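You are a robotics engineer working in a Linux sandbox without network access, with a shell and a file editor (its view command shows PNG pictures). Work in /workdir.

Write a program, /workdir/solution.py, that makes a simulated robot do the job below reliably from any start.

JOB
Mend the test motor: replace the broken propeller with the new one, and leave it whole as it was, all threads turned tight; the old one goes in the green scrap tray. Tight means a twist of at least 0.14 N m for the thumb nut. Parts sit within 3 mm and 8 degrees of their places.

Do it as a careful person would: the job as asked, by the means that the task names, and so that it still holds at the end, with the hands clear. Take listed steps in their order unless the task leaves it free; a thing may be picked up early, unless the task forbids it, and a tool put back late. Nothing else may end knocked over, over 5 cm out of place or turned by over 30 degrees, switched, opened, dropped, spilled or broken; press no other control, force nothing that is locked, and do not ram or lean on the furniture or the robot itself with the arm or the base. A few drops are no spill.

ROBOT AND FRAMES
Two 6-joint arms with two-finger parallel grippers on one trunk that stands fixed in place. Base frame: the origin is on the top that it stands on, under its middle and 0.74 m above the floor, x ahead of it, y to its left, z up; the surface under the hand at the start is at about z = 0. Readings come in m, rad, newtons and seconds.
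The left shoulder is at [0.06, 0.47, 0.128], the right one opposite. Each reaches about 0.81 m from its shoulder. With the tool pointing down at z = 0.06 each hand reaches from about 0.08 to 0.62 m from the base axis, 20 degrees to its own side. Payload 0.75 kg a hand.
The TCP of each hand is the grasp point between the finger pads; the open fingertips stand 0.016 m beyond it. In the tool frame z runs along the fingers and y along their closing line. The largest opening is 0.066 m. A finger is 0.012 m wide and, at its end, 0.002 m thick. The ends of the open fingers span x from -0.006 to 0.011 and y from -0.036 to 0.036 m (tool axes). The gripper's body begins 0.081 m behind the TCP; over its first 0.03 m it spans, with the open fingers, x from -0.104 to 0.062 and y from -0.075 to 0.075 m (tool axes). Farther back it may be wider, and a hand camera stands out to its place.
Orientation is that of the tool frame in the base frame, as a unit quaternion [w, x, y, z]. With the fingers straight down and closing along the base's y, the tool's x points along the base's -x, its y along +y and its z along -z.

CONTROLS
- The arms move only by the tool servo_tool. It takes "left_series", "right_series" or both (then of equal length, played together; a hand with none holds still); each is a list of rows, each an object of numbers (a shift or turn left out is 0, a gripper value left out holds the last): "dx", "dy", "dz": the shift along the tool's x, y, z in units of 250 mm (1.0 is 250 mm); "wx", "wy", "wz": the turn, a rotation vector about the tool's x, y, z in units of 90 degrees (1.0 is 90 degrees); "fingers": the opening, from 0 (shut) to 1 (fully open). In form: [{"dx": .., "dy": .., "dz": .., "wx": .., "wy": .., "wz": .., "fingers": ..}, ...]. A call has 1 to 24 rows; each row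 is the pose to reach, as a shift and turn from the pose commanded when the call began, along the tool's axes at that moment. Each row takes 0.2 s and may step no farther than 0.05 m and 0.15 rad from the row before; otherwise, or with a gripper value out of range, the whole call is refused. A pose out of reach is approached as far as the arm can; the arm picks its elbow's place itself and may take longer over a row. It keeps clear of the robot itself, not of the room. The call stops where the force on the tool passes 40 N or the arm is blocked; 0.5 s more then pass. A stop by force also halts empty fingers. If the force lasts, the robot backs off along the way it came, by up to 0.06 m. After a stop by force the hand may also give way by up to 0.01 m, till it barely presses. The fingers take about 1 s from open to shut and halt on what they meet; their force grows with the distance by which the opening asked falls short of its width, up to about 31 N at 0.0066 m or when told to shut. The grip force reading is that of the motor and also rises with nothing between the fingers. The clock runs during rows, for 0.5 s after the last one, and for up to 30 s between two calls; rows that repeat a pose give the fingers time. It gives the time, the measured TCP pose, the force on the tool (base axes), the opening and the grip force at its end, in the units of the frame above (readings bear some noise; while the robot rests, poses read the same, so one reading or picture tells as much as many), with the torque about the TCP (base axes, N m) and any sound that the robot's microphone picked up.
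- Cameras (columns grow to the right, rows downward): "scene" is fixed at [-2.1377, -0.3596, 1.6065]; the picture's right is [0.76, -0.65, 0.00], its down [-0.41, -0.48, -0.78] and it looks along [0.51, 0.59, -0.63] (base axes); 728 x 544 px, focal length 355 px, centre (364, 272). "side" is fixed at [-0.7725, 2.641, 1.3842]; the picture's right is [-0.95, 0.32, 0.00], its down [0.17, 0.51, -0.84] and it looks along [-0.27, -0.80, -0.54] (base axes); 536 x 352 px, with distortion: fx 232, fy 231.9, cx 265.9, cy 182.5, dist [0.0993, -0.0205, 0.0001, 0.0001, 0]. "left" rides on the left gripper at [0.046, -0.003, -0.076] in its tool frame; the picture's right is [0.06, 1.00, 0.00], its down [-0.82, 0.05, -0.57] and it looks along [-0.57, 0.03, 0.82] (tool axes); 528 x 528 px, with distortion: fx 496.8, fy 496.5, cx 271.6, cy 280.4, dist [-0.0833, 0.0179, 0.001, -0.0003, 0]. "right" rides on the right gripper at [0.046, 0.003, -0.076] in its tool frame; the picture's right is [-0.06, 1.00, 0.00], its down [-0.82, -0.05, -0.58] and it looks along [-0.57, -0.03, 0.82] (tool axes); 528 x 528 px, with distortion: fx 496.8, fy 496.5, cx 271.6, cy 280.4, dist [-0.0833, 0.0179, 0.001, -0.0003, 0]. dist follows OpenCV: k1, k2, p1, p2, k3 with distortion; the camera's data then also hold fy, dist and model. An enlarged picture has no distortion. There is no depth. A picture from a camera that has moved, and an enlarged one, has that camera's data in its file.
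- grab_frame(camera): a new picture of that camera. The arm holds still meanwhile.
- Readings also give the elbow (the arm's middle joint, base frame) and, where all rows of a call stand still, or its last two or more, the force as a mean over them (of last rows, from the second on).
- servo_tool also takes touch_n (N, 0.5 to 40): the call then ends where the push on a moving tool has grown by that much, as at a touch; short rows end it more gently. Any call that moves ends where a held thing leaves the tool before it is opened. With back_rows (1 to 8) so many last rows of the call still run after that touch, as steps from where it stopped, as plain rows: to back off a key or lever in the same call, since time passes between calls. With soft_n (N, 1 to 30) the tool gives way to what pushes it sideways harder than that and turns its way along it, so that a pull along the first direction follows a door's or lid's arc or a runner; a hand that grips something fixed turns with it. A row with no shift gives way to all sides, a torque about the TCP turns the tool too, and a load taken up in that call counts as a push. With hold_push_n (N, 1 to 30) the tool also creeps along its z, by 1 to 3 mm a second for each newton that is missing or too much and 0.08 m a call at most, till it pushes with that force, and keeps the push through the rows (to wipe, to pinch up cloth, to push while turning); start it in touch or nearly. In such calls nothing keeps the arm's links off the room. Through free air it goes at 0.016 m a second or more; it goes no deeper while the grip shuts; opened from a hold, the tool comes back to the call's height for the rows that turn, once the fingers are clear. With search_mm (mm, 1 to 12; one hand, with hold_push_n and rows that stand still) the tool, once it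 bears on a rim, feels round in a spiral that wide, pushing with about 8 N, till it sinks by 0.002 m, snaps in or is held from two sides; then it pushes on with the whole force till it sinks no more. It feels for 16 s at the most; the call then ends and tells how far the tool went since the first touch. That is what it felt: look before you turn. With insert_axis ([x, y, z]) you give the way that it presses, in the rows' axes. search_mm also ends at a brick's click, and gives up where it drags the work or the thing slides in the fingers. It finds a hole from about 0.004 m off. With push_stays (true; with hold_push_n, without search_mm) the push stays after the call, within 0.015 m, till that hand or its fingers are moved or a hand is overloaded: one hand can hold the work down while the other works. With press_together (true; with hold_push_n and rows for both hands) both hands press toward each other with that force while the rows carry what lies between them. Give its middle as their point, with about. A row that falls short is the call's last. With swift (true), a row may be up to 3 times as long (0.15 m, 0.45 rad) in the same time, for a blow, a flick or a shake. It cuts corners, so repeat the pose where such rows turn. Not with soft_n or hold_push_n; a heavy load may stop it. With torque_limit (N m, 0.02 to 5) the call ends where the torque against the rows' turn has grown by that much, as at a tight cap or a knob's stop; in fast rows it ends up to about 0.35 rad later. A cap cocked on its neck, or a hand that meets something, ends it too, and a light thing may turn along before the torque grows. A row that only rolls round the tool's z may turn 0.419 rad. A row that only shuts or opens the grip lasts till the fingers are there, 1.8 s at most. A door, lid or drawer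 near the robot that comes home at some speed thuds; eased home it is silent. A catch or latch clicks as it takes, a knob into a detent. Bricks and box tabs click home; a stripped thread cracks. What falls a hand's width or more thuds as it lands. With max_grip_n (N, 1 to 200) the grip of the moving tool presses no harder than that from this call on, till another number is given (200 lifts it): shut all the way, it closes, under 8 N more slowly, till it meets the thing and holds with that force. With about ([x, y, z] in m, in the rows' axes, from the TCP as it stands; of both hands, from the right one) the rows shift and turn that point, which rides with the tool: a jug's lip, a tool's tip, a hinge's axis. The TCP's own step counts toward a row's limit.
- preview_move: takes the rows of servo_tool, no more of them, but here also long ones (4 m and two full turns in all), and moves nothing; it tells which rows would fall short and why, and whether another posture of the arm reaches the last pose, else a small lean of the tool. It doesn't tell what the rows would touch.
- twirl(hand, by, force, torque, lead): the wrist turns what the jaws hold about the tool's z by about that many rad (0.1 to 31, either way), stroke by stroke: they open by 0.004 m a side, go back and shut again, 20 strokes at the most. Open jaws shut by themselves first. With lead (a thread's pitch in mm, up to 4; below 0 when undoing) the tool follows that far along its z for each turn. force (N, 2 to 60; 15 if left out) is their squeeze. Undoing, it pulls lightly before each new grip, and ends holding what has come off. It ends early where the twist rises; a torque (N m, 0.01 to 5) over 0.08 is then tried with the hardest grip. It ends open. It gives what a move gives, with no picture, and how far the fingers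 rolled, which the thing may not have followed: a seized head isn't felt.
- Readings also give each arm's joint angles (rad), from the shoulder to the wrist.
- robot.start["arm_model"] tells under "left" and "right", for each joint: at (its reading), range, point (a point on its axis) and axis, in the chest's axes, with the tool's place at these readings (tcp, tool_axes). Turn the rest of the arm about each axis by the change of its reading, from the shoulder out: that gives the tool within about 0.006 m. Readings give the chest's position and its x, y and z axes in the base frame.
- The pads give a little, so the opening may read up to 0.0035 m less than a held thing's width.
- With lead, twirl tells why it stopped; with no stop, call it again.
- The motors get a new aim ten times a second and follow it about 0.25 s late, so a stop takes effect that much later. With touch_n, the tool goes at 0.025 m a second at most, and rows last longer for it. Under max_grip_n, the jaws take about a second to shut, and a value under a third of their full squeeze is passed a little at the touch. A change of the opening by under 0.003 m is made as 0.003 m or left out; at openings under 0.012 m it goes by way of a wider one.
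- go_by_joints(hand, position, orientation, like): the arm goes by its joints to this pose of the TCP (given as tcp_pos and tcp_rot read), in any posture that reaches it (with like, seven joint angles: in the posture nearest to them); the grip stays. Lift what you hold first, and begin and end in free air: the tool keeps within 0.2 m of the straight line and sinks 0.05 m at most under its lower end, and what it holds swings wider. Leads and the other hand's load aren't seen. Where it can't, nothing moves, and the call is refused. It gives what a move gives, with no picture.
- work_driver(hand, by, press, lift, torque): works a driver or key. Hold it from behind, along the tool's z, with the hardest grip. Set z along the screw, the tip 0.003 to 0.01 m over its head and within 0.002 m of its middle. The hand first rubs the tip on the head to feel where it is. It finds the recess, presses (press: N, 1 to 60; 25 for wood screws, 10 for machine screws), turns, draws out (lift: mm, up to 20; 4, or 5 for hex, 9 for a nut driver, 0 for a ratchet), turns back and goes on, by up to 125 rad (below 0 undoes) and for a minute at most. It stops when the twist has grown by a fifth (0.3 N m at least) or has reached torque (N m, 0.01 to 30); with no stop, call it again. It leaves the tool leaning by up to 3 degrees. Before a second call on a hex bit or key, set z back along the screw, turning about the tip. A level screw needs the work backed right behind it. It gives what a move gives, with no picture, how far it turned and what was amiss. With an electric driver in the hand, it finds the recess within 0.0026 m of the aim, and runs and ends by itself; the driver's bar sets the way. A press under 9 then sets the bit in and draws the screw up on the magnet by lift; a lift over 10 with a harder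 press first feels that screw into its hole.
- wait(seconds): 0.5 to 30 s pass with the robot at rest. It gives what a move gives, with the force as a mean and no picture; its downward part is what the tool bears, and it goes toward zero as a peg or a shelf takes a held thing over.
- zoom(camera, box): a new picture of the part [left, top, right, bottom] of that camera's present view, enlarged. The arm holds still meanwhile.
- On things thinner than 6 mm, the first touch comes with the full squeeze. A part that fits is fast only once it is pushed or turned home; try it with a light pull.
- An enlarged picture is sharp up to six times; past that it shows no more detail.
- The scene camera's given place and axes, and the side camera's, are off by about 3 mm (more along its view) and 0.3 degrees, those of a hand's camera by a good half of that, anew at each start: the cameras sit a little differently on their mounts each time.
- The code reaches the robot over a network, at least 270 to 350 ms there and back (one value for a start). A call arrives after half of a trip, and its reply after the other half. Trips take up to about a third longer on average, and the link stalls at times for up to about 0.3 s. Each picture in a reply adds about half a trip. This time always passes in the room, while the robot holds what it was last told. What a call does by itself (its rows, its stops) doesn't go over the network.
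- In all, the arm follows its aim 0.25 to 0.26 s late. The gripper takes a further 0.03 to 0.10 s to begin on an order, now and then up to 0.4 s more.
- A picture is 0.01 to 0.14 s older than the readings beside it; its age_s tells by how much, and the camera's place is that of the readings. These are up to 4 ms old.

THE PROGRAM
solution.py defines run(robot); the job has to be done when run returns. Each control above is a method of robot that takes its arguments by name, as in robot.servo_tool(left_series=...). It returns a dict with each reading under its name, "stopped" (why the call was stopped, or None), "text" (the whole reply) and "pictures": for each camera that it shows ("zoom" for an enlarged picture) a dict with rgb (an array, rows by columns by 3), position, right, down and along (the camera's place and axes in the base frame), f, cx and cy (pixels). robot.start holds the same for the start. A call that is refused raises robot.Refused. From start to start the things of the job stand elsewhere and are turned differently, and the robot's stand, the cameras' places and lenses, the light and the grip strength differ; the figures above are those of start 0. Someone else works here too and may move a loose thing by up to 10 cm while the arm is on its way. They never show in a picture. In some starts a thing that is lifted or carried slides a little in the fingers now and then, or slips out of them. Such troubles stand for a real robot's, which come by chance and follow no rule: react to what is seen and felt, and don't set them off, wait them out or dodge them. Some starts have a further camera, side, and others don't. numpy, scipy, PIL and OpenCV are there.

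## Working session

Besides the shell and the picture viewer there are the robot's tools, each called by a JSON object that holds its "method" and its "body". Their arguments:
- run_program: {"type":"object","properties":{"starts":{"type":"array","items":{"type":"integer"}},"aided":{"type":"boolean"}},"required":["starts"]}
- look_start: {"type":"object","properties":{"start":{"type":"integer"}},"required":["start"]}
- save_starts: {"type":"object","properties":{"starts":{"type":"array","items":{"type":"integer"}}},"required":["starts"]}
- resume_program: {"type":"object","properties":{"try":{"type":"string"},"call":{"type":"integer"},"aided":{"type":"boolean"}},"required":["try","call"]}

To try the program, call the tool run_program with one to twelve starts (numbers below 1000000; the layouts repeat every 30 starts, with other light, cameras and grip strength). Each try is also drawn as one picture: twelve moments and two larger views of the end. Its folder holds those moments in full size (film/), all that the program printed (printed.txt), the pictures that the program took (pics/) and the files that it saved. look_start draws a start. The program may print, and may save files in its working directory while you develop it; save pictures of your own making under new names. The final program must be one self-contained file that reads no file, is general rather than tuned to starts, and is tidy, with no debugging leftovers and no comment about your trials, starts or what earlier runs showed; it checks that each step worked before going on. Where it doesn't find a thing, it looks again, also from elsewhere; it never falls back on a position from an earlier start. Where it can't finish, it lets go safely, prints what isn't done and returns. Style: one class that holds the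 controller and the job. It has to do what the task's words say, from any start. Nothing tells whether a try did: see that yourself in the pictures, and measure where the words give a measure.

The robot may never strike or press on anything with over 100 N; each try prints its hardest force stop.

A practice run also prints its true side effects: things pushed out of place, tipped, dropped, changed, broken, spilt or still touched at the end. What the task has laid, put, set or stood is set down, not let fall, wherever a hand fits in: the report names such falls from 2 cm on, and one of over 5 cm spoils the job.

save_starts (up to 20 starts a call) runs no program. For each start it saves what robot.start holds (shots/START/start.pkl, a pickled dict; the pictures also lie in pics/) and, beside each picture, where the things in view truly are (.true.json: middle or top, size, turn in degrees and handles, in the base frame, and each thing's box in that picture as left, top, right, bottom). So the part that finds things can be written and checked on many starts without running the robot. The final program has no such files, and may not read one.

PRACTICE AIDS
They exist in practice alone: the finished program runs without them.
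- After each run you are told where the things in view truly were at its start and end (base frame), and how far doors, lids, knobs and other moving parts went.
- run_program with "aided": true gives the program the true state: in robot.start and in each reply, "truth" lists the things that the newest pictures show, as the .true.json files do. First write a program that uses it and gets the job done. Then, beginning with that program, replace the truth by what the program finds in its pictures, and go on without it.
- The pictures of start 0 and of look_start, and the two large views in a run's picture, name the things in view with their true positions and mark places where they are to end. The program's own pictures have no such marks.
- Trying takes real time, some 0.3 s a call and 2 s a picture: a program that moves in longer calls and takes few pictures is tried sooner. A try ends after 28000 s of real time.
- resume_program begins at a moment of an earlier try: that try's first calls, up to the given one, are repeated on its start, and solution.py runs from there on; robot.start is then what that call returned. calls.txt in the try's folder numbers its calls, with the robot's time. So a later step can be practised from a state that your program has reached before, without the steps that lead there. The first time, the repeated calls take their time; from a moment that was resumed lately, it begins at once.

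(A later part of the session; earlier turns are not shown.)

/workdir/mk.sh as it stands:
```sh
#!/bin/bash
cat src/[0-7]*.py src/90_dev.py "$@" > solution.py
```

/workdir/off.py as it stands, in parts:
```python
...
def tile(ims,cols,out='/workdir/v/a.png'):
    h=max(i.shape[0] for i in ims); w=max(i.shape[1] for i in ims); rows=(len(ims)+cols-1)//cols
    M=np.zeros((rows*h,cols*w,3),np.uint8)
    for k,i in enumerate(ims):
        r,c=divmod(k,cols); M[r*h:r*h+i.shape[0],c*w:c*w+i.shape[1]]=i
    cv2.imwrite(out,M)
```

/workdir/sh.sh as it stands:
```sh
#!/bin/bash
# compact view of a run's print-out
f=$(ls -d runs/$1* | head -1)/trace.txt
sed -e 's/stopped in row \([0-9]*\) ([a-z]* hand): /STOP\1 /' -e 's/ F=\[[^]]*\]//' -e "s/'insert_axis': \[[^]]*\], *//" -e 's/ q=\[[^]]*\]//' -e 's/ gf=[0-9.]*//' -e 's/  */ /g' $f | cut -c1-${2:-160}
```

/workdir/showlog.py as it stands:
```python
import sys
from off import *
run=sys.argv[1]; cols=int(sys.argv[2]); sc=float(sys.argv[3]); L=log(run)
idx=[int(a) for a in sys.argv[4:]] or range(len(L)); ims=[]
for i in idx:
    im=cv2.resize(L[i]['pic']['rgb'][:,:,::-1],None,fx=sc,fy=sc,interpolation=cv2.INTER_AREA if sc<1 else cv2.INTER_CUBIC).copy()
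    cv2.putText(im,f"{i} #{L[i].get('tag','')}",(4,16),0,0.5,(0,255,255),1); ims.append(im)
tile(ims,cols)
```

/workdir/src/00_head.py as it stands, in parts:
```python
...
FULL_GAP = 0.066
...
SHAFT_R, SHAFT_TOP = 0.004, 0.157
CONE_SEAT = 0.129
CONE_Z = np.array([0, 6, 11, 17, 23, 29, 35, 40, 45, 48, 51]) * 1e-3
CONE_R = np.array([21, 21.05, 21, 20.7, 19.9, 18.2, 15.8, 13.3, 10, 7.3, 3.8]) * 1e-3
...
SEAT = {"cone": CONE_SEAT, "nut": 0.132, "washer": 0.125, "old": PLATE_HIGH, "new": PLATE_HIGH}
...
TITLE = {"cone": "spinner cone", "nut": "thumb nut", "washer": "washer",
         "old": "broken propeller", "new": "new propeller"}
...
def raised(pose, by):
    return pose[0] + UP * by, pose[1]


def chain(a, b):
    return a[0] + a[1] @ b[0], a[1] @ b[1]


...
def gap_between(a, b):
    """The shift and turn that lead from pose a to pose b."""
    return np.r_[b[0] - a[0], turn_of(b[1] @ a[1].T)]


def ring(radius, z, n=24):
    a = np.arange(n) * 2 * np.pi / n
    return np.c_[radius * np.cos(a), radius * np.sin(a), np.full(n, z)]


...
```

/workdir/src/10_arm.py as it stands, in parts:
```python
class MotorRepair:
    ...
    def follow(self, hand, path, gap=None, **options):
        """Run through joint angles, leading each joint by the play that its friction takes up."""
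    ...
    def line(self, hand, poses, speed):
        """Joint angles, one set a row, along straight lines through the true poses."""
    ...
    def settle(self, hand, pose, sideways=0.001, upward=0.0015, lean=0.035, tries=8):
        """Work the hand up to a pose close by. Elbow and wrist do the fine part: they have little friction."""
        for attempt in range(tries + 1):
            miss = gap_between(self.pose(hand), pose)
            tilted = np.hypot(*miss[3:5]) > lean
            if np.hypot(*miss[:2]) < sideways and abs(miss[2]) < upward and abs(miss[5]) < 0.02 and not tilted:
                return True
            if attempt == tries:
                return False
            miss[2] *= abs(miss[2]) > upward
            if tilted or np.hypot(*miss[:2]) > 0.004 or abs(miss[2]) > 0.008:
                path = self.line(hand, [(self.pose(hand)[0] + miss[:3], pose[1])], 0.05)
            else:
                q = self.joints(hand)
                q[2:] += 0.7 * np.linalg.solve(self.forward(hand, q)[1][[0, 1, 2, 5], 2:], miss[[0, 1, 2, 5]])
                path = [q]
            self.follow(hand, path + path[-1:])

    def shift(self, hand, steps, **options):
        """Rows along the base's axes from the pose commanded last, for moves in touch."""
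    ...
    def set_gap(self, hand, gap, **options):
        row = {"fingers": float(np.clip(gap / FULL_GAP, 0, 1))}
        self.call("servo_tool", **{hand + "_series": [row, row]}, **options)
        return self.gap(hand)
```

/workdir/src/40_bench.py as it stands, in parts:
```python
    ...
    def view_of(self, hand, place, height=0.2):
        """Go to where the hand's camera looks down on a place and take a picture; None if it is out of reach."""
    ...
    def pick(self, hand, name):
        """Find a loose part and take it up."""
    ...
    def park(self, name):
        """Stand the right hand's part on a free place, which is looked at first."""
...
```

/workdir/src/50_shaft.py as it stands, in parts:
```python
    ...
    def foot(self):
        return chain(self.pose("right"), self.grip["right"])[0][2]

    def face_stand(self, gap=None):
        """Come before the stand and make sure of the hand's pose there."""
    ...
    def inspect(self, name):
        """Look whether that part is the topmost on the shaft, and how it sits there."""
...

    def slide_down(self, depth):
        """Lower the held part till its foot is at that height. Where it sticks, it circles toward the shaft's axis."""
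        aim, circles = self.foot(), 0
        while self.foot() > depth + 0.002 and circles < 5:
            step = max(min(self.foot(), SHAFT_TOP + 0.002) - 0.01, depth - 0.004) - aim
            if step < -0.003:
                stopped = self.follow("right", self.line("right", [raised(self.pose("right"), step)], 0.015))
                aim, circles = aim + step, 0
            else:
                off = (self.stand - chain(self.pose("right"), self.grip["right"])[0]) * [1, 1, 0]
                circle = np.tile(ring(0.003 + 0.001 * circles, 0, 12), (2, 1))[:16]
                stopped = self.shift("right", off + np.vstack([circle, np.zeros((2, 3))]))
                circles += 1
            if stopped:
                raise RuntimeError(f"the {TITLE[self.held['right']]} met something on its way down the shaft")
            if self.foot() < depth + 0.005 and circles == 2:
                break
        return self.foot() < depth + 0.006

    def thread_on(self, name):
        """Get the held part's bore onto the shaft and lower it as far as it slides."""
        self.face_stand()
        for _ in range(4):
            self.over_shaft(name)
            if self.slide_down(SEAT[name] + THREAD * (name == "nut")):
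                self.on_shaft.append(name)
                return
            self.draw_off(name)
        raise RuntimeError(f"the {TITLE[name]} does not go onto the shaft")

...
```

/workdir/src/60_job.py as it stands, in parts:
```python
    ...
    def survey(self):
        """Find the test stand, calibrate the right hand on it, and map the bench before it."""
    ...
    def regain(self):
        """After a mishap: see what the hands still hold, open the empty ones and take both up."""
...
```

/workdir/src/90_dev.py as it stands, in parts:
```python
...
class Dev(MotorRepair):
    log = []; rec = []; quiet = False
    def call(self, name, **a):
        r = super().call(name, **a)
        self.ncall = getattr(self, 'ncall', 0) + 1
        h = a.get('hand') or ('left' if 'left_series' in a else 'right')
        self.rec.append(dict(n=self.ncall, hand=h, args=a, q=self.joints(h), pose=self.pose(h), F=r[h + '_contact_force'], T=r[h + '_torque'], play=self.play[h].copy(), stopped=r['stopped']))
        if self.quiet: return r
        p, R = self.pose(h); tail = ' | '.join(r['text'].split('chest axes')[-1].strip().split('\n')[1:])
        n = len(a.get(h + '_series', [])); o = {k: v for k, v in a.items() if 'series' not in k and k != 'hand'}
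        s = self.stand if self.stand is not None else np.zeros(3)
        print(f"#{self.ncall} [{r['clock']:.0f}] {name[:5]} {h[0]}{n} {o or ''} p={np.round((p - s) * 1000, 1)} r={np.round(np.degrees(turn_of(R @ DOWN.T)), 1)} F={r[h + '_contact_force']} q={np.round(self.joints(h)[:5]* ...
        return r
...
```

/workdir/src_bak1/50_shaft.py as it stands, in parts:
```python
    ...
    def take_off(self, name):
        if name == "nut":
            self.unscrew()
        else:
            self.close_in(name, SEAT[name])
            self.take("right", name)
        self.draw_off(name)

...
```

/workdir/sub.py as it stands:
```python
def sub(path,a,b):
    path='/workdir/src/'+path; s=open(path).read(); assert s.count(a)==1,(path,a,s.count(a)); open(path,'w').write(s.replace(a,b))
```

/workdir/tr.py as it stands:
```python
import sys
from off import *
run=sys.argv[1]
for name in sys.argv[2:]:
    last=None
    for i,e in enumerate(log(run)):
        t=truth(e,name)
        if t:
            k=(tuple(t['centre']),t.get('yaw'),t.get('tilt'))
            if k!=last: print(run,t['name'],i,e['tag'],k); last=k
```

{"method": "run_program", "body": {"starts": [6,11], "aided": true}}

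```text
start 6: the program ran to its end; ended at 745 s after 330 calls; force stops 1, the hardest at 41 N; side effects: none; picture: runs/032_start6/film.png
truly, at the start (base frame, m): new propeller middle [0.3, -0.197, 0.03], turned 11.0 degrees; spinner cone middle [0.39, -0.04, 0.154], turned -90.0 degrees; broken propeller middle [0.39, -0.033, 0.119], turned -90.0 degrees; scrap top [0.35, 0.19, 0.004], turned -90.0 degrees; peg block middle [0.3, -0.197, 0.016], turned 11.0 degrees; green scrap tray middle [0.35, 0.19, 0.018], turned -90.0 degrees; motor test stand middle [0.39, -0.04, 0.079], turned -90.0 degrees; receiver pack middle [0.32, 0.36, 0.015], turned -86.0 degrees; leaflet middle [0.635, -0.051, 0.133], turned -92.0 degrees; radio receiver middle [0.44, 0.36, 0.01], turned -93.0 degrees
truly, at the end (base frame, m): new propeller middle [0.39, -0.041, 0.119], turned -150.0 degrees; spinner cone middle [0.282, -0.053, 0.026], turned -130.0 degrees; broken propeller middle [0.343, 0.189, 0.01], turned 0.0 degrees; scrap top [0.35, 0.19, 0.004], turned -90.0 degrees; peg block middle [0.3, -0.198, 0.016], turned 11.0 degrees; receiver pack middle [0.32, 0.36, 0.015], turned -86.0 degrees; clamp bar middle [0.26, 0.49, 0.022], turned -90.0 degrees; motor test stand middle [0.39, -0.041, 0.079], turned -90.0 degrees; green scrap tray middle [0.35, 0.19, 0.018], turned -90.0 degrees; radio receiver middle [0.44, 0.36, 0.01], turned -93.0 degrees; small parts board middle [0.26, 0.573, 0.012], turned -90.0 degrees; radio bay middle [0.42, 0.57, 0.041], turned -90.0 degrees
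Trouble: the right hand was stopped on its way (stopped in row 6 (right hand): the held thing left the tool; the commanded pose is now the measured one).
Trouble: the right hand was stopped on its way (stopped in row 7 (right hand): the held thing left the tool; the commanded pose is now the measured one).
Trouble: the fingers are not on the thumb nut.
Trouble: the test stand is not where it was.
Trouble: the test stand is not where it was.
Trouble: the test stand is not where it was.
Not done: fitting the thumb nut, fitting the spinner cone.

start 11: the program ran to its end; ended at 643 s after 274 calls; force stops 0; side effects: none; picture: runs/032_start11/film.png
truly, at the start (base frame, m): drive plate middle [0.34, -0.09, 0.111], turned -90.0 degrees; new propeller middle [0.317, -0.211, 0.03], turned -4.0 degrees; spinner cone middle [0.34, -0.09, 0.154], turned -90.0 degrees; broken propeller middle [0.34, -0.083, 0.119], turned -90.0 degrees; scrap top [0.3, 0.14, 0.004], turned -90.0 degrees; peg block middle [0.317, -0.211, 0.016], turned -4.0 degrees; green scrap tray middle [0.3, 0.14, 0.018], turned -90.0 degrees; motor test stand middle [0.34, -0.09, 0.079], turned -90.0 degrees; leaflet middle [0.575, -0.118, 0.133], turned -88.0 degrees; receiver pack middle [0.27, 0.31, 0.015], turned -86.0 degrees; radio receiver middle [0.39, 0.31, 0.01], turned -93.0 degrees
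truly, at the end (base frame, m): drive plate middle [0.34, -0.09, 0.111], turned -89.0 degrees; new propeller middle [0.34, -0.09, 0.119], turned -91.0 degrees; spinner cone middle [0.34, -0.09, 0.154], turned -86.0 degrees; broken propeller middle [0.298, 0.149, 0.01], turned 1.0 degrees; scrap top [0.3, 0.14, 0.004], turned -90.0 degrees; receiver pack middle [0.27, 0.31, 0.015], turned -86.0 degrees; peg block middle [0.317, -0.213, 0.016], turned -3.0 degrees; clamp bar middle [0.21, 0.44, 0.022], turned -90.0 degrees; motor test stand middle [0.34, -0.09, 0.079], turned -90.0 degrees; radio receiver middle [0.39, 0.31, 0.01], turned -93.0 degrees; small parts board middle [0.21, 0.523, 0.012], turned -90.0 degrees; green scrap tray middle [0.3, 0.14, 0.018], turned -90.0 degrees; radio bay middle [0.37, 0.52, 0.041], turned -90.0 degrees; leaflet middle [0.575, -0.118, 0.133], turned -88.0 degrees; leaflet middle [0.583, 0.52, 0.133], turned -90.0 degrees
The motor is mended.
```

```bash
cd /workdir; python tr.py 032_start6 "spinner" "thumb nut" "new prop" | cut -c12-90 | paste - - | cut -c1-170; ./sh.sh 032_start6 170 | grep -B7 -A7 "Trouble" | grep -v -E "fit_part|TRUTH" | head -80
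```

```text
spinner cone 0 3 ((0.39, -0.04, 0.154), -90.0, 0)	spinner cone 7 22 ((0.249, -0.057, 0.224), -100.0, 1)
spinner cone 8 29 ((0.245, -0.056, 0.026), -100.0, 0)	spinner cone 58 264 ((0.282, -0.053, 0.026), -130.0, 0)
thumb nut 7 22 ((0.39, -0.04, 0.138), -90.0, 0)	thumb nut 12 39 ((0.39, -0.04, 0.139), -144.0, 0)
thumb nut 13 42 ((0.39, -0.04, 0.141), 179.0, 0)	thumb nut 14 50 ((0.39, -0.04, 0.142), 142.0, 0)
thumb nut 15 53 ((0.39, -0.04, 0.143), 106.0, 0)	thumb nut 16 58 ((0.39, -0.04, 0.144), 70.0, 0)
thumb nut 17 63 ((0.39, -0.04, 0.145), 34.0, 0)	thumb nut 18 67 ((0.39, -0.04, 0.146), -3.0, 0)
thumb nut 19 75 ((0.196, -0.056, 0.21), 99.0, 1)	thumb nut 25 101 ((0.188, -0.056, 0.006), 101.0, 0)
thumb nut 59 266 ((0.238, -0.057, 0.006), 75.0, 180)	thumb nut 62 277 ((0.335, -0.042, 0.192), 73.0, 178)
thumb nut 63 279 ((0.39, -0.042, 0.172), 74.0, 175)	thumb nut 64 288 ((0.39, -0.041, 0.138), 72.0, 180)
thumb nut 65 296 ((0.39, -0.041, 0.138), 114.0, 180)	new propeller 0 3 ((0.3, -0.197, 0.03), 11.0, 0)
new propeller 44 169 ((0.339, -0.039, 0.183), 0.0, 1)	new propeller 45 171 ((0.39, -0.041, 0.176), -90.0, 0)
new propeller 46 179 ((0.39, -0.04, 0.119), -89.0, 0)	new propeller 52 220 ((0.39, -0.041, 0.119), -90.0, 0)
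new propeller 65 296 ((0.39, -0.041, 0.119), -150.0, 0)	
#87 [178] servo r2 p=[ 0.4 -3.5 143.9] r=[ 0.3 -0.1 -89.8] Tz=0.07 gap=47.1 j7=2.55 
#88 [180] servo r2 p=[ -0.5 -4. 144. ] r=[ 0.1 -0. -90.4] Tz=0.04 gap=47.1 j7=2.56 
#89 [181] servo r2 p=[ -0.6 -1.6 144.1] r=[ 0.5 0.5 -89.6] Tz=-0.06 gap=47.1 j7=2.548 
#90 [182] servo r2 p=[ -0.6 -2.8 144.2] r=[ 0.4 0.3 -90.2] Tz=0.03 gap=47.1 j7=2.557 
#91 [184] servo r2 {'max_grip_n': 200} p=[ 0.6 -3.8 144.4] r=[ 0.4 -0. -90.5] Tz=0.06 gap=23.9 j7=2.56 
#92 [186] servo r8 p=[ 0.7 -4.2 191.9] r=[ 0.9 0.2 -90.5] Tz=0.03 gap=23.9 j7=2.562 
#93 [189] servo r20 p=[-51.7 -19. 216.5] r=[ 0.1 -0.2 -70. ] Tz=0.02 gap=0.0 j7=2.267 STOP6 the held thing left the tool; the commanded pose is now the measured one
Trouble: the right hand was stopped on its way (STOP6 the held thing left the tool; the commanded pose is now the measured one).
#94 [190] servo r2 p=[-50.9 -19.5 216.4] r=[ 0.1 -0.4 -70. ] Tz=0.05 gap=16.1 j7=2.265 
#95 [194] servo r13 p=[-50. 1. 195.4] r=[-0.5 0.4 -0.1] Tz=-0.09 gap=65.8 j7=1.066 
#96 look 23
 track 115 117 [ 0.91 -0.81 1.03 0.33 0.7 -0. ]
--
#255 [591] servo r5 {'touch_n': 12} p=[-199.3 -15.1 22.3] r=[ 0.2 -0.1 0.2] Tz=-0.07 gap=47.8 j7=1.36 
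#256 look 57
#257 [593] servo r2 p=[-197.7 -17.2 19.4] r=[-0.3 3.1 -0. ] Tz=-0.06 gap=47.8 j7=1.306 
#258 [594] servo r2 {'max_grip_n': 200} p=[-197.4 -16.5 19.5] r=[ 0. 3.4 -0.1] Tz=0.01 gap=25.2 j7=1.299 
#259 [596] servo r4 p=[-197.9 -18.7 46.2] r=[-0.3 3.5 -0.3] Tz=-0.02 gap=25.2 j7=1.307 
#260 [598] servo r16 p=[-198. -17.4 199.7] r=[-0. 0.3 -0.5] Tz=0.07 gap=0.0 j7=1.356 heard: thud | STOP7 the held thing left the tool; the commanded pose is now the measu
Trouble: the right hand was stopped on its way (STOP7 the held thing left the tool; the commanded pose is now the measured one).
#261 [600] servo r2 p=[-198.2 -17.2 200. ] r=[ 0. 0.4 -0.5] Tz=-0.02 gap=16.1 j7=1.356 
#262 [601] servo r2 p=[-198.2 -18.3 219.7] r=[-0.1 0.3 -0.8] Tz=0.07 gap=16.1 j7=1.36 
#263 [604] servo r9 p=[-49.6 1.9 197.2] r=[ 0. 0.3 -0.1] Tz=-0.01 gap=66.0 j7=1.08 
#264 look 58
 track 115 117 [ 0.46 0.17 0.14 0.03 0.2 -0.05]
--
#288 look 64
 track 59 74 [-1.99 -0.05 1.84 -0.07 -0.87 0.71]
#289 [660] servo r2 p=[ -3.1 1.3 173.9] r=[ 1.8 1.1 -140.5] Tz=-0.05 gap=39.8 j7=-2.817 stops so far: 1, the hardest at 41 N
#290 [661] servo r3 p=[ -0.7 2. 159.9] r=[ -0.1 0.2 -142.3] Tz=0.06 gap=39.8 j7=-2.789 stops so far: 1, the hardest at 41 N
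#291 [662] servo r2 p=[ 0.5 -0.3 158.9] r=[ -0.3 -0.4 -142.2] Tz=-0.03 gap=39.8 j7=-2.796 stops so far: 1, the hardest at 41 N
#292 [670] servo r23 {'max_grip_n': 200, 'torque_limit': 0.08} p=[ 1.8 -1.4 159.2] r=[ -0.3 -0.1 -102.4] Tz=0.07 gap=16.1 j7=2.791 stops so far: 1, the hardest at 41 N
Trouble: the fingers are not on the thumb nut.
#293 [672] servo r2 p=[ 5. -1.5 159.3] r=[ 0.3 -0.3 -102.8] Tz=0.06 gap=32.0 j7=2.794 stops so far: 1, the hardest at 41 N
#294 [673] servo r4 p=[ 3.8 0. 193.3] r=[ 0.3 0.3 -102.7] Tz=-0.04 gap=32.2 j7=2.796 stops so far: 1, the hardest at 41 N
#295 [678] servo r18 p=[-51.4 -1.1 201.7] r=[-0.6 0.2 -0. ] Tz=-0.04 gap=66.0 j7=1.087 stops so far: 1, the hardest at 41 N
#296 look 65
 track 81 118 [-0.41 -0.02 0.42 0.18 0.28 -0.39]
 ON SHAFT nut (array([ 0.15, -0.17, 129.75]), array([0., 0., 0.]))
--
 track 56 82 [-1. 0.17 -1.66 -0.02 -0.45 -0.19]
#299 [682] servo r2 p=[ -0.8 -0. 153.1] r=[-0.2 -0.1 0. ] Tz=-0.02 gap=47.1 j7=0.997 stops so far: 1, the hardest at 41 N
#300 look 67
 track 60 87 [-0.12 0.27 -0.12 -0.07 0.04 0.1 ]
#301 [687] servo r11 p=[ -2. -1.2 153.3] r=[ -0.2 0.1 -142.3] Tz=-0.02 gap=40.0 j7=-2.801 stops so far: 1, the hardest at 41 N
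#302 look 68
 track 42 72 [ 0.08 -0.75 1.01 0.05 -0.41 0.04]
Trouble: the test stand is not where it was.
#303 [689] servo r2 p=[ -1.2 -0.8 153.9] r=[ 0.1 0.2 -142.1] Tz=0.04 gap=55.9 j7=-2.805 stops so far: 1, the hardest at 41 N
#304 [691] servo r5 p=[ 0.1 -0.3 208.6] r=[ 2. 1.2 -142.3] Tz=-0.03 gap=55.9 j7=-2.803 stops so far: 1, the hardest at 41 N
#305 [697] servo r24 p=[-37.2 -0.4 215.6] r=[-0.1 0.5 54.1] Tz=0.04 gap=66.0 j7=0.108 stops so far: 1, the hardest at 41 N
#306 [699] servo r9 p=[-50.5 0. 201.1] r=[-0.1 -0.1 0.1] Tz=0.03 gap=66.0 j7=1.073 stops so far: 1, the hardest at 41 N
#307 look 69
 track 80 116 [ 1.28 -0.34 1.65 0.05 0.41 0.08]
--
#310 [704] servo r2 p=[ -0.9 -0.4 154.4] r=[0. 0.1 0.2] Tz=-0.05 gap=47.1 j7=0.991 stops so far: 1, the hardest at 41 N
#311 look 71
 track 59 87 [-0.42 0.17 -0.18 -0.04 -0.11 0.17]
#312 [706] servo r2 p=[ 0.3 -0.2 150.6] r=[-0.1 -0.4 -0.3] Tz=0.08 gap=47.1 j7=1.002 stops so far: 1, the hardest at 41 N
#313 [710] servo r11 p=[ 0.2 -1. 152.7] r=[ 0.3 -0.6 -143.1] Tz=-0.05 gap=40.0 j7=-2.791 stops so far: 1, the hardest at 41 N
#314 look 72
 track 43 73 [ 0.07 -0.78 1.08 -0. -0.42 0.08]
Trouble: the test stand is not where it was.
#315 [712] servo r2 p=[ 0.2 -0.7 151.5] r=[ 0.3 -0.4 -142.8] Tz=-0.07 gap=55.9 j7=-2.796 stops so far: 1, the hardest at 41 N
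#316 [713] servo r5 p=[ -0.4 1.4 209.9] r=[ 2.2 1.7 -142.5] Tz=-0.05 gap=55.9 j7=-2.798 stops so far: 1, the hardest at 41 N
#317 [719] servo r24 p=[-37.9 -0.4 215.1] r=[-0.5 0.8 54.9] Tz=0.07 gap=66.0 j7=0.094 stops so far: 1, the hardest at 41 N
#318 [722] servo r9 p=[-49.8 -1.3 201.4] r=[ 0.1 -0.2 -0.3] Tz=0.04 gap=66.0 j7=1.077 stops so far: 1, the hardest at 41 N
#319 look 73
 track 76 114 [ 1.8 -0.75 1.58 0.07 0.49 0.14]
--
#322 [727] servo r2 p=[ -0.7 0.4 153.9] r=[ 0. -0.3 0.1] Tz=-0.06 gap=47.1 j7=0.995 stops so far: 1, the hardest at 41 N
#323 look 75
 track 58 87 [ 0.11 -0.06 0.05 0.02 0.12 0.08]
#324 [729] servo r2 p=[ -0.2 0. 152.9] r=[ 0. -0.4 -0.4] Tz=0.0 gap=47.1 j7=1.004 stops so far: 1, the hardest at 41 N
#325 [732] servo r11 p=[ -0.3 -1.5 152.3] r=[ 0.2 -0.3 -143.3] Tz=-0.06 gap=40.0 j7=-2.786 stops so far: 1, the hardest at 41 N
#326 look 76
 track 42 73 [-0.16 -0.56 0.6 -0.04 -0.47 0.07]
Trouble: the test stand is not where it was.
Not done: fitting the thumb nut, fitting the spinner cone.
#327 [734] servo r2 p=[ -0.2 -1.4 152.8] r=[ 0.2 -0.3 -142.9] Tz=-0.03 gap=55.9 j7=-2.793 stops so far: 1, the hardest at 41 N
```

```bash
cd /workdir; python tr.py 032_start6 "washer" | cut -c12-90 | paste - - | cut -c1-170; ./sh.sh 032_start6 200 | sed -n '/^#277/,/^#288/p' | grep -v fit_part | cut -c1-190; python showlog.py 032_start6 4 0.6 23 24 25 58 59 61 63 65
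```

```text
prop washer 7 22 ((0.39, -0.04, 0.129), -90.0, 0)	prop washer 24 98 ((0.29, -0.058, 0.004), 77.0, 180)
prop washer 27 110 ((0.162, -0.145, 0.207), -104.0, 178)	prop washer 50 190 ((0.336, -0.039, 0.182), -107.0, 178)
prop washer 51 192 ((0.39, -0.039, 0.17), 163.0, 179)	prop washer 52 220 ((0.391, -0.042, 0.171), 163.0, 180)
prop washer 53 238 ((0.39, -0.039, 0.168), 163.0, 180)	prop washer 54 250 ((0.39, -0.041, 0.129), 162.0, 180)
prop washer 65 296 ((0.39, -0.041, 0.129), 7.0, 180)	
#277 look 62
 grip True nut [ 5.19 -0.05 18.43] lean [-8.29 -1.36] yaw 0.1
 TRUTH thumb nut [0.335, -0.042, 0.192] yaw 73.0 tilt 178 [0.185, 0.198]
 track 43 43 [-3.66 -0.82 -1.28 0.15 -1. 0.01]
#278 [631] servo r5 p=[ 2.2 -0.5 183.7] r=[-1.2 -4.7 0.5] Tz=-0.01 gap=25.0 j7=0.993 stops so far: 1, the hardest at 41 N
#279 look 63
 grip True nut [ 5.06 -0.01 18.71] lean [-8. -1.66] yaw 0.1
 TRUTH thumb nut [0.39, -0.042, 0.172] yaw 74.0 tilt 175 [0.164, 0.179]
 track 50 52 [ 3.76 0.95 0.15 -0.18 1.09 -0.17]
#280 [634] servo r5 p=[ 5. 1.1 174. ] r=[-1. -3.6 0.4] Tz=0.05 gap=25.0 j7=0.997 stops so far: 1, the hardest at 41 N
#281 [635] servo r2 p=[ 4.7 0.7 171.2] r=[-0.6 -4. -0.2] Tz=0.05 gap=25.0 j7=1.009 stops so far: 1, the hardest at 41 N
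#282 [639] servo r18 p=[ 4.6 0.8 167.4] r=[-1. -3.6 -0.3] Tz=0.01 gap=25.0 j7=1.011 stops so far: 1, the hardest at 41 N
#283 [641] servo r3 p=[ 4.4 -0. 161.7] r=[-0.5 -4. -0.2] Tz=-0.01 gap=25.0 j7=1.011 stops so far: 1, the hardest at 41 N
#284 [645] servo r18 p=[ 4.3 -0.3 165.6] r=[-0.1 -4.2 -0.1] Tz=0.0 gap=25.0 j7=1.009 stops so far: 1, the hardest at 41 N
#285 [650] servo r18 p=[ 4.3 -0.1 164.4] r=[-0.5 -4. -0.3] Tz=0.01 gap=25.0 j7=1.012 stops so far: 1, the hardest at 41 N
#286 [654] servo r18 p=[ 4.4 -0. 161. ] r=[-0.7 -4.1 -0.3] Tz=0.02 gap=25.0 j7=1.014 stops so far: 1, the hardest at 41 N
#287 [658] servo r11 p=[ 3.5 -2.3 161.2] r=[ 4.4 -3. -142.6] Tz=-0.02 gap=39.8 j7=-2.784 stops so far: 1, the hardest at 41 N
#288 look 64
```

View /workdir/v/a.png

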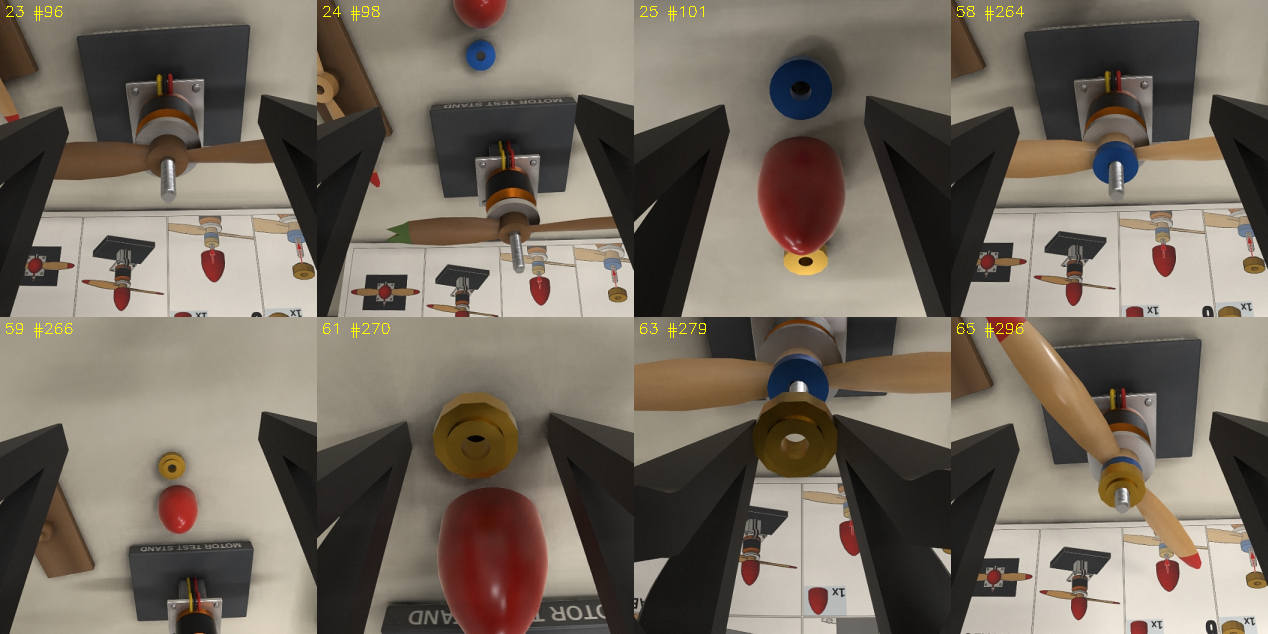

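```bash
cd /workdir; sed -n '/^#266/,/^#276/p' runs/032_start6/trace.txt | grep -v fit_part | sed -e 's/ q=\[[^]]*\]//' -e 's/  */ /g'| cut -c1-200; ./sh.sh 032_start6 100 | sed -n '/^#190/,/^#249/p' | grep -v -E "fit_part|look" | sed -e 's/servo //' -e 's/Tz=.*//' | paste - - | cut -c1-150
```

```text
#266 look 59
#267 [612] servo r12 p=[-151.1 -16.8 49.1] r=[-0.1 0.7 -0.5] F=[0.5, 0.6, 1.4] Tz=-0.07 gap=47.1 gf=0.0 j7=1.255 
#268 look 60
#269 [616] servo r5 {'touch_n': 12} p=[-146.8 -15.2 18.2] r=[-0.2 0.3 0.8] F=[-0.3, -2.3, -0.4] Tz=-0.01 gap=47.1 gf=0.0 j7=1.234 stopped in row 5 (right hand): the force on the tool changed by as muc
#270 look 61
#271 [618] servo r3 p=[-146.3 -13.9 18.4] r=[-1. 1.6 0.7] F=[-6.7, -11.9, 15.5] Tz=0.13 gap=45.8 gf=0.1 j7=1.22 
#272 [620] servo r3 p=[-146.3 -13.7 18.4] r=[-0.9 1.7 0.7] F=[-10.2, -14.4, 25.9] Tz=0.33 gap=45.2 gf=0.1 j7=1.22 
#273 [621] servo r3 p=[-146.4 -14.3 18.4] r=[-1.2 1.7 0.6] F=[-0.2, -1.1, 4.8] Tz=-0.01 gap=46.3 gf=0.1 j7=1.222 stops so far: 1, the hardest at 41 N | stopped in row 3 (right hand): the force on the 
#274 [623] servo r2 {'max_grip_n': 200} p=[-146.3 -15. 18.5] r=[-1.3 1.7 0.6] F=[-1.9, -3.5, 0.2] Tz=0.0 gap=25.0 gf=33.2 j7=1.222 stops so far: 1, the hardest at 41 N
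#275 [624] servo r4 p=[-147.2 -15. 43.5] r=[-1.7 2.1 0.6] F=[0.0, -0.1, -3.2] Tz=-0.01 gap=25.0 gf=32.8 j7=1.222 stops so far: 1, the hardest at 41 N
#276 [628] servo r14 p=[-49.6 -0.9 205.7] r=[ 0.7 0. -0.2] F=[3.8, 5.9, 2.4] Tz=0.05 gap=25.0 gf=33.2 j7=1.079 stops so far: 1, the hardest at 41 N
 grip True washer [ 2.93 -0.31 19.7 ] lean [0.79 0.12] yaw 0.0	 TRUTH prop washer [0.336, -0.039, 0.182] yaw -107.0 tilt 178 [0.178, 0.186]
 track 44 44 [-2.84 -0.57 -0.95 0.16 -0.72 0.04]	#191 [391] r16 p=[ -0.4 -1.6 187.6] r=[ 0.2 0.1 -89.8] 
 grip True washer [ 2.85 -0.31 19.83] lean [0.43 0.26] yaw -0.0	 TRUTH prop washer [0.39, -0.039, 0.17] yaw 163.0 tilt 179 [0.166, 0.174]
 track 39 40 [-0.17 1.61 -0.74 -0.43 -0.46 -0.09]	#193 [393] r2 p=[ 1.6 -2. 185.9] r=[ 0.2 -1. -89.8] 
#194 [394] r2 p=[ 0.6 -2. 185.6] r=[ -0.2 -0.7 -90.3] 	#195 [396] r6 p=[ -0.3 -3.7 177.5] r=[ 0.4 -0.5 -90.2] 
#196 [400] r18 p=[ -0.1 -2.3 167.1] r=[ -0.5 -0.4 -90.3] 	#197 [402] r4 p=[ 0.4 -2.2 164.7] r=[ 0.4 -0.5 -90.3] 
#198 [407] r18 p=[ -0.3 -2.8 169.5] r=[ 1.2 -0.5 -90.4] 	#199 [411] r18 p=[ -0.1 -2.5 164.7] r=[ 0.7 -0.7 -90.3] 
#200 [416] r18 p=[ -0. -2.5 164.3] r=[ 0.6 -0.5 -90.3] 	#201 [420] r18 p=[ -0.1 -2.5 163.3] r=[ 0.8 -0.4 -90.3] 
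#202 [421] r2 p=[ 0.1 -2.7 162.2] r=[ 0.7 -0.4 -90.3] 	#203 [426] r18 p=[ -0.3 -2.6 163.5] r=[ 1.3 -0.4 -90.2] 
#204 [430] r18 p=[ -0.1 -2.7 162. ] r=[ 1.1 -0.5 -90.2] 	#205 [435] r18 p=[ 0. -2.8 161.8] r=[ 0.9 -0.4 -90.2] 
#206 [439] r18 p=[ -0.1 -2.9 160. ] r=[ 0.7 -0.4 -90.2] 	#207 [440] r2 p=[ -0.2 -2.9 159.9] r=[ 1.1 -0.3 -90.2] 
#208 [445] r18 p=[ -0.1 -3. 163.6] r=[ 1.4 -0.3 -90.1] 	#209 [449] r18 p=[ -0.3 -3.1 159.2] r=[ 1.1 -0.3 -90.2] 
#210 [454] r18 p=[ -0.1 -3.1 157.6] r=[ 0.7 -0.4 -90.2] 	#211 [458] r18 p=[ 0. -3.1 156.8] r=[ 0.7 -0.4 -90.3] 
#212 [460] r2 p=[ -0.2 -3.2 156.7] r=[ 1.2 -0.3 -90.3] 	#213 [464] r18 p=[ -0.1 -3.4 161.9] r=[ 1.9 -0.1 -90.3] 
#214 [468] r18 p=[ -0.1 -3.4 162. ] r=[ 1.6 -0.2 -90.3] 	#215 [473] r18 p=[ -0.2 -3.5 160.4] r=[ 1.7 -0.1 -90.3] 
#216 [477] r18 p=[ -0. -3.3 159. ] r=[ 1.3 -0.3 -90.6] 	#217 [482] r18 p=[ -0.1 -3.5 157.4] r=[ 1.2 -0.3 -90.5] 
#218 [484] r6 p=[ -2. -6.7 204.4] r=[ 1.8 -0.4 -90.5] 	#219 [485] r3 p=[ 1.3 -3.5 188.7] r=[ 0.5 0.1 -89.8] 
 grip True washer [ 2.86 -0.32 19.93] lean [1.04 0.19] yaw 0.0	 TRUTH prop washer [0.391, -0.042, 0.171] yaw 163.0 tilt 180 [0.167, 0.175]
 track 39 41 [ 0.01 1. -0.33 -0.13 0.02 0.3 ]	#221 [489] r7 p=[ 2.8 -2.9 177.1] r=[ 1.9 -0.1 -89.2] 
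#222 [493] r18 p=[ 1.5 -4.8 177. ] r=[ 1.9 -0.1 -89.1] 	#223 [498] r18 p=[ 1.3 -3.2 176.9] r=[ 2. -0.2 -89.3] 
#224 [502] r18 p=[ 0. -2.2 163.9] r=[ 0.4 -0.1 -89.3] 	#225 [504] r6 p=[ -0.1 -2.8 162.9] r=[ 2.2 0. -89.2] 
#226 [509] r18 p=[ -0.3 -2.9 167. ] r=[ 2.7 0.1 -89.2] 	#227 [513] r18 p=[ -0.2 -2.9 162.2] r=[ 2.4 0. -89.2] 
#228 [518] r18 p=[ -0.2 -2.9 162.3] r=[ 2.2 0.1 -89.2] 	#229 [522] r18 p=[ -0.2 -2.8 160.7] r=[ 2.3 0.1 -89.2] 
#230 [523] r2 p=[ -0.2 -3.1 159.3] r=[ 2.4 0.2 -89.2] 	#231 [528] r18 p=[ -0.2 -3.1 162.5] r=[ 2.8 0.2 -89.1] 
#232 [532] r18 p=[ -0.3 -3.2 160.4] r=[ 2.8 0.2 -89.1] 	#233 [537] r18 p=[ -0.2 -3.2 159.6] r=[ 2.7 0.3 -89.2] 
#234 [541] r18 p=[ -0.2 -3.3 159.9] r=[ 2.6 0.3 -89.2] 	#235 [546] r18 p=[ -0.2 -3.4 157.8] r=[ 2.7 0.3 -89.3] 
#236 [548] r6 p=[ -2.4 -6.3 191.8] r=[ 1.8 0.1 -89.3] 	#237 [550] r4 p=[ 0.2 -0.1 187.5] r=[ 0.7 0.4 -89.3] 
 grip True washer [ 2.85 -0.29 19.99] lean [ 0.49 -0.05] yaw 0.0	 TRUTH prop washer [0.39, -0.039, 0.168] yaw 163.0 tilt 180 [0.165, 0.172]
 track 43 44 [ 0.05 1.15 0.12 -0.3 0.01 0.16]	#239 [552] r2 p=[ 0.2 -3.8 185.9] r=[ -0.6 -0.8 -89.9] 
#240 [554] r6 p=[ 0.2 -3.6 177.7] r=[ 0.2 -0.6 -89.9] 	#241 [558] r18 p=[ 0.3 -2. 170.9] r=[ -0. -0.4 -90.1] 
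#242 [560] r3 p=[ 0.6 -1.7 160.9] r=[ -0.5 -0.5 -90.1] 	#243 [561] r4 p=[ 0.4 -1.9 153.1] r=[ -0.3 -0.5 -90. ] 
#244 [563] r3 p=[ 0.3 -2.4 148.6] r=[ 0.1 -0.5 -90.1] 	#245 [567] r18 p=[ 0.3 -2.2 149.9] r=[ 0.6 -0.6 -90.2] 
#246 [572] r18 p=[ 0.2 -2.3 148.6] r=[ 0.4 -0.6 -90.2] 	#247 [573] r2 p=[ -0.7 -3.4 148.4] r=[ -0.1 -0.4 -90.2] 
#248 [576] r6 p=[ -1.5 -2.8 205.2] r=[ 0.5 0.2 -90.3] 	#249 [580] r16 p=[-48.7 -1.9 199.7] r=[-0.6 -0.1 0.5] 
```

```bash
cd /workdir; cat > circ.py <<'E'
import sys,re,glob
for run in sys.argv[1:]:
  for d in sorted(glob.glob(f'runs/{run}*')):
    out=[];cur=None
    for l in open(d+'/trace.txt'):
        m=re.match(r'\s+grip True (\w+)',l)
        if m: name=m.group(1)
        m=re.match(r'#\d+ \[\d+\] servo r(\d+) .*?p=\[([^]]*)\].*gap=([\d.]+)',l)
        if m:
            p=[float(x) for x in m.group(2).split()]
            on=abs(p[0])<9 and abs(p[1])<9 and 'max_grip' not in l
            if on and m.group(1)=='18':
                if cur is None or cur[0]!=name: cur=[name,[]]; out.append(cur)
                cur[1].append(round(p[2]-18.5))
    print(d[5:],' | '.join(f'{n} '+' '.join(map(str,z[:14])) for n,z in out))
E
python circ.py 031 032
```

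```text
031_start10 new 149 115 115 | washer 129 129
031_start11 new 157 143
031_start12 new 159 158 158 146 146 145 143 145 144 149 146 131 130 130
031_start13 new 150 | nut 156 156 142 | cone 137 131
031_start2 new 147 | washer 158 159 158 153 152 158 158 151 158 | nut 157 157 157 152 152 157 157 151 157
031_start4 washer 158 157 150 129 129
031_start5 new 158 151 126 130 126 122 134 129 128 128 127 124 | washer 151 132 126 | cone 129 129
031_start6 
031_start7 
031_start9 nut 157 157 157 152 | cone 136 136 136 136 136 130 130
032_start11 nut 157 157 150 | cone 137 131
032_start6 washer 149 151 146 146 145 145 144 143 142 145 141 139 138 143 | nut 149 147 146 142
```

```bash
cd /workdir; cat > /tmp/ed.py <<'E'
import sys; sys.path.insert(0,'/workdir')
from sub import sub
sub('10_arm.py','''            miss = gap_between(self.pose(hand), pose)
            tilted''','''            if self.now[hand + "_contact_force"][2] > 8:    # the fingertips bear on something
                pose = raised(pose, max(self.pose(hand)[0][2] + 0.002 - pose[0][2], 0))
            miss = gap_between(self.pose(hand), pose)
            tilted''')
s=open('/workdir/src/50_shaft.py').read()
i,k=s.index('    def slide_down('),s.index('    def thread_on(')
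new='''    def slide_down(self, name, depth):
        """Lower the held part till its foot is at that height.

        Where it sticks, it circles toward the shaft's axis; once its bore is on the shaft, it is also pushed harder.
        """
        entry = SHAFT_TOP - CONE_BORE * (name == "cone")
        aim = mark = self.foot()
        stalls = 0
        while self.foot() > depth + 0.002 and stalls < (2 if self.foot() < depth + 0.005 else 6):
            lead = 0.01 + 0.003 * stalls * (self.foot() < entry - 0.004)
            step = np.clip(self.foot(), depth + 0.006, SHAFT_TOP + 0.002) - lead - aim
            stopped = None
            if step < -0.002:
                stopped = self.follow("right", self.line("right", [raised(self.pose("right"), step)], 0.015))
                aim += step
            if self.foot() < mark - 0.004:
                mark, stalls = self.foot(), 0
            elif not stopped:
                off = (self.stand - chain(self.pose("right"), self.grip["right"])[0]) * [1, 1, 0]
                circle = np.tile(ring(0.003 + 0.0008 * stalls, 0, 12), (2, 1))[:16]
                stopped = self.shift("right", off + np.vstack([circle, np.zeros((2, 3))]))
                stalls += 1
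            if stopped:
                raise RuntimeError(f"the {TITLE[name]} was stopped on its way down the shaft")
        return self.foot() < depth + 0.006

'''
open('/workdir/src/50_shaft.py','w').write(s[:i]+new+s[k:])
sub('50_shaft.py','self.slide_down(SEAT','self.slide_down(name, SEAT')
sub('00_head.py','CONE_SEAT = 0.129\n','CONE_SEAT, CONE_BORE = 0.129, 0.0195        # the cone\'s bore begins this far above its foot\n')
sub('90_dev.py','''    def call(self, name, **a):
        r = super().call(name, **a)
''','''    sabotage = None
    def call(self, name, **a):
        h = 'left' if 'left_series' in a else 'right'
        rows = a.get(h + '_series', [])
        if self.sabotage and self.held[h] and len(rows) > 7 and len(a) == 1 and 'fingers' not in rows[0] and self.sabotage(self.held[h], h):
            k = np.random.RandomState(int(self.now['clock'] * 1000)).randint(1, len(rows) - 2)
            rows = rows[:k] + [dict(r, fingers=1.0) for r in rows[k:k + 2]]
            r = super().call(name, **{h + '_series': rows}); self.ncall += 1
            print('DROP', self.held[h], (self.pose(h)[0] - self.stand) * 1000, 'heard' in r['text'])
            self.play[h] = np.zeros(6); self.set_gap(h, 0)
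            return dict(r, stopped='injected slip')
        r = super().call(name, **a)
''')
E
python /tmp/ed.py; cat > drop.py <<'E'
def experiment(robot):
    j = Dev(robot); j.survey()
    def seen(name):
        for off in ([-0.1, 0, 0], [-0.15, -0.2, 0], [-0.2, 0.1, 0]):
            if j.view_of('right', j.stand + off, 0.26):
                t = [t for t in j.log[-1]['truth'] if TITLE[name] in t['name']]
                if t:
                    print('LANDED', name, np.round((np.array(t[0]['centre']) - j.stand) * 1000), 'tilt', t[0].get('tilt'), 'look', len(j.log) - 1)
                    j.view_of('right', np.array(t[0]['centre']), 0.2); return
        print('LOST', name)
    for name in ('cone', 'nut', 'washer', 'old', 'new'):
        try:
            if name == 'new': j.pick('right', name)
            else: j.take_off(name, j.inspect(name))
            j.sabotage = lambda n, h: True
            j.face_stand() if name == 'new' else j.park(name)
        except RuntimeError as e:
            if 'injected' not in str(e): print('ERR', e)
        j.sabotage = None; j.regain(); j.set_gap('right', FULL_GAP); seen(name)
E
./mk.sh drop.py; python -c "import solution"
```

```text
(no output)
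```

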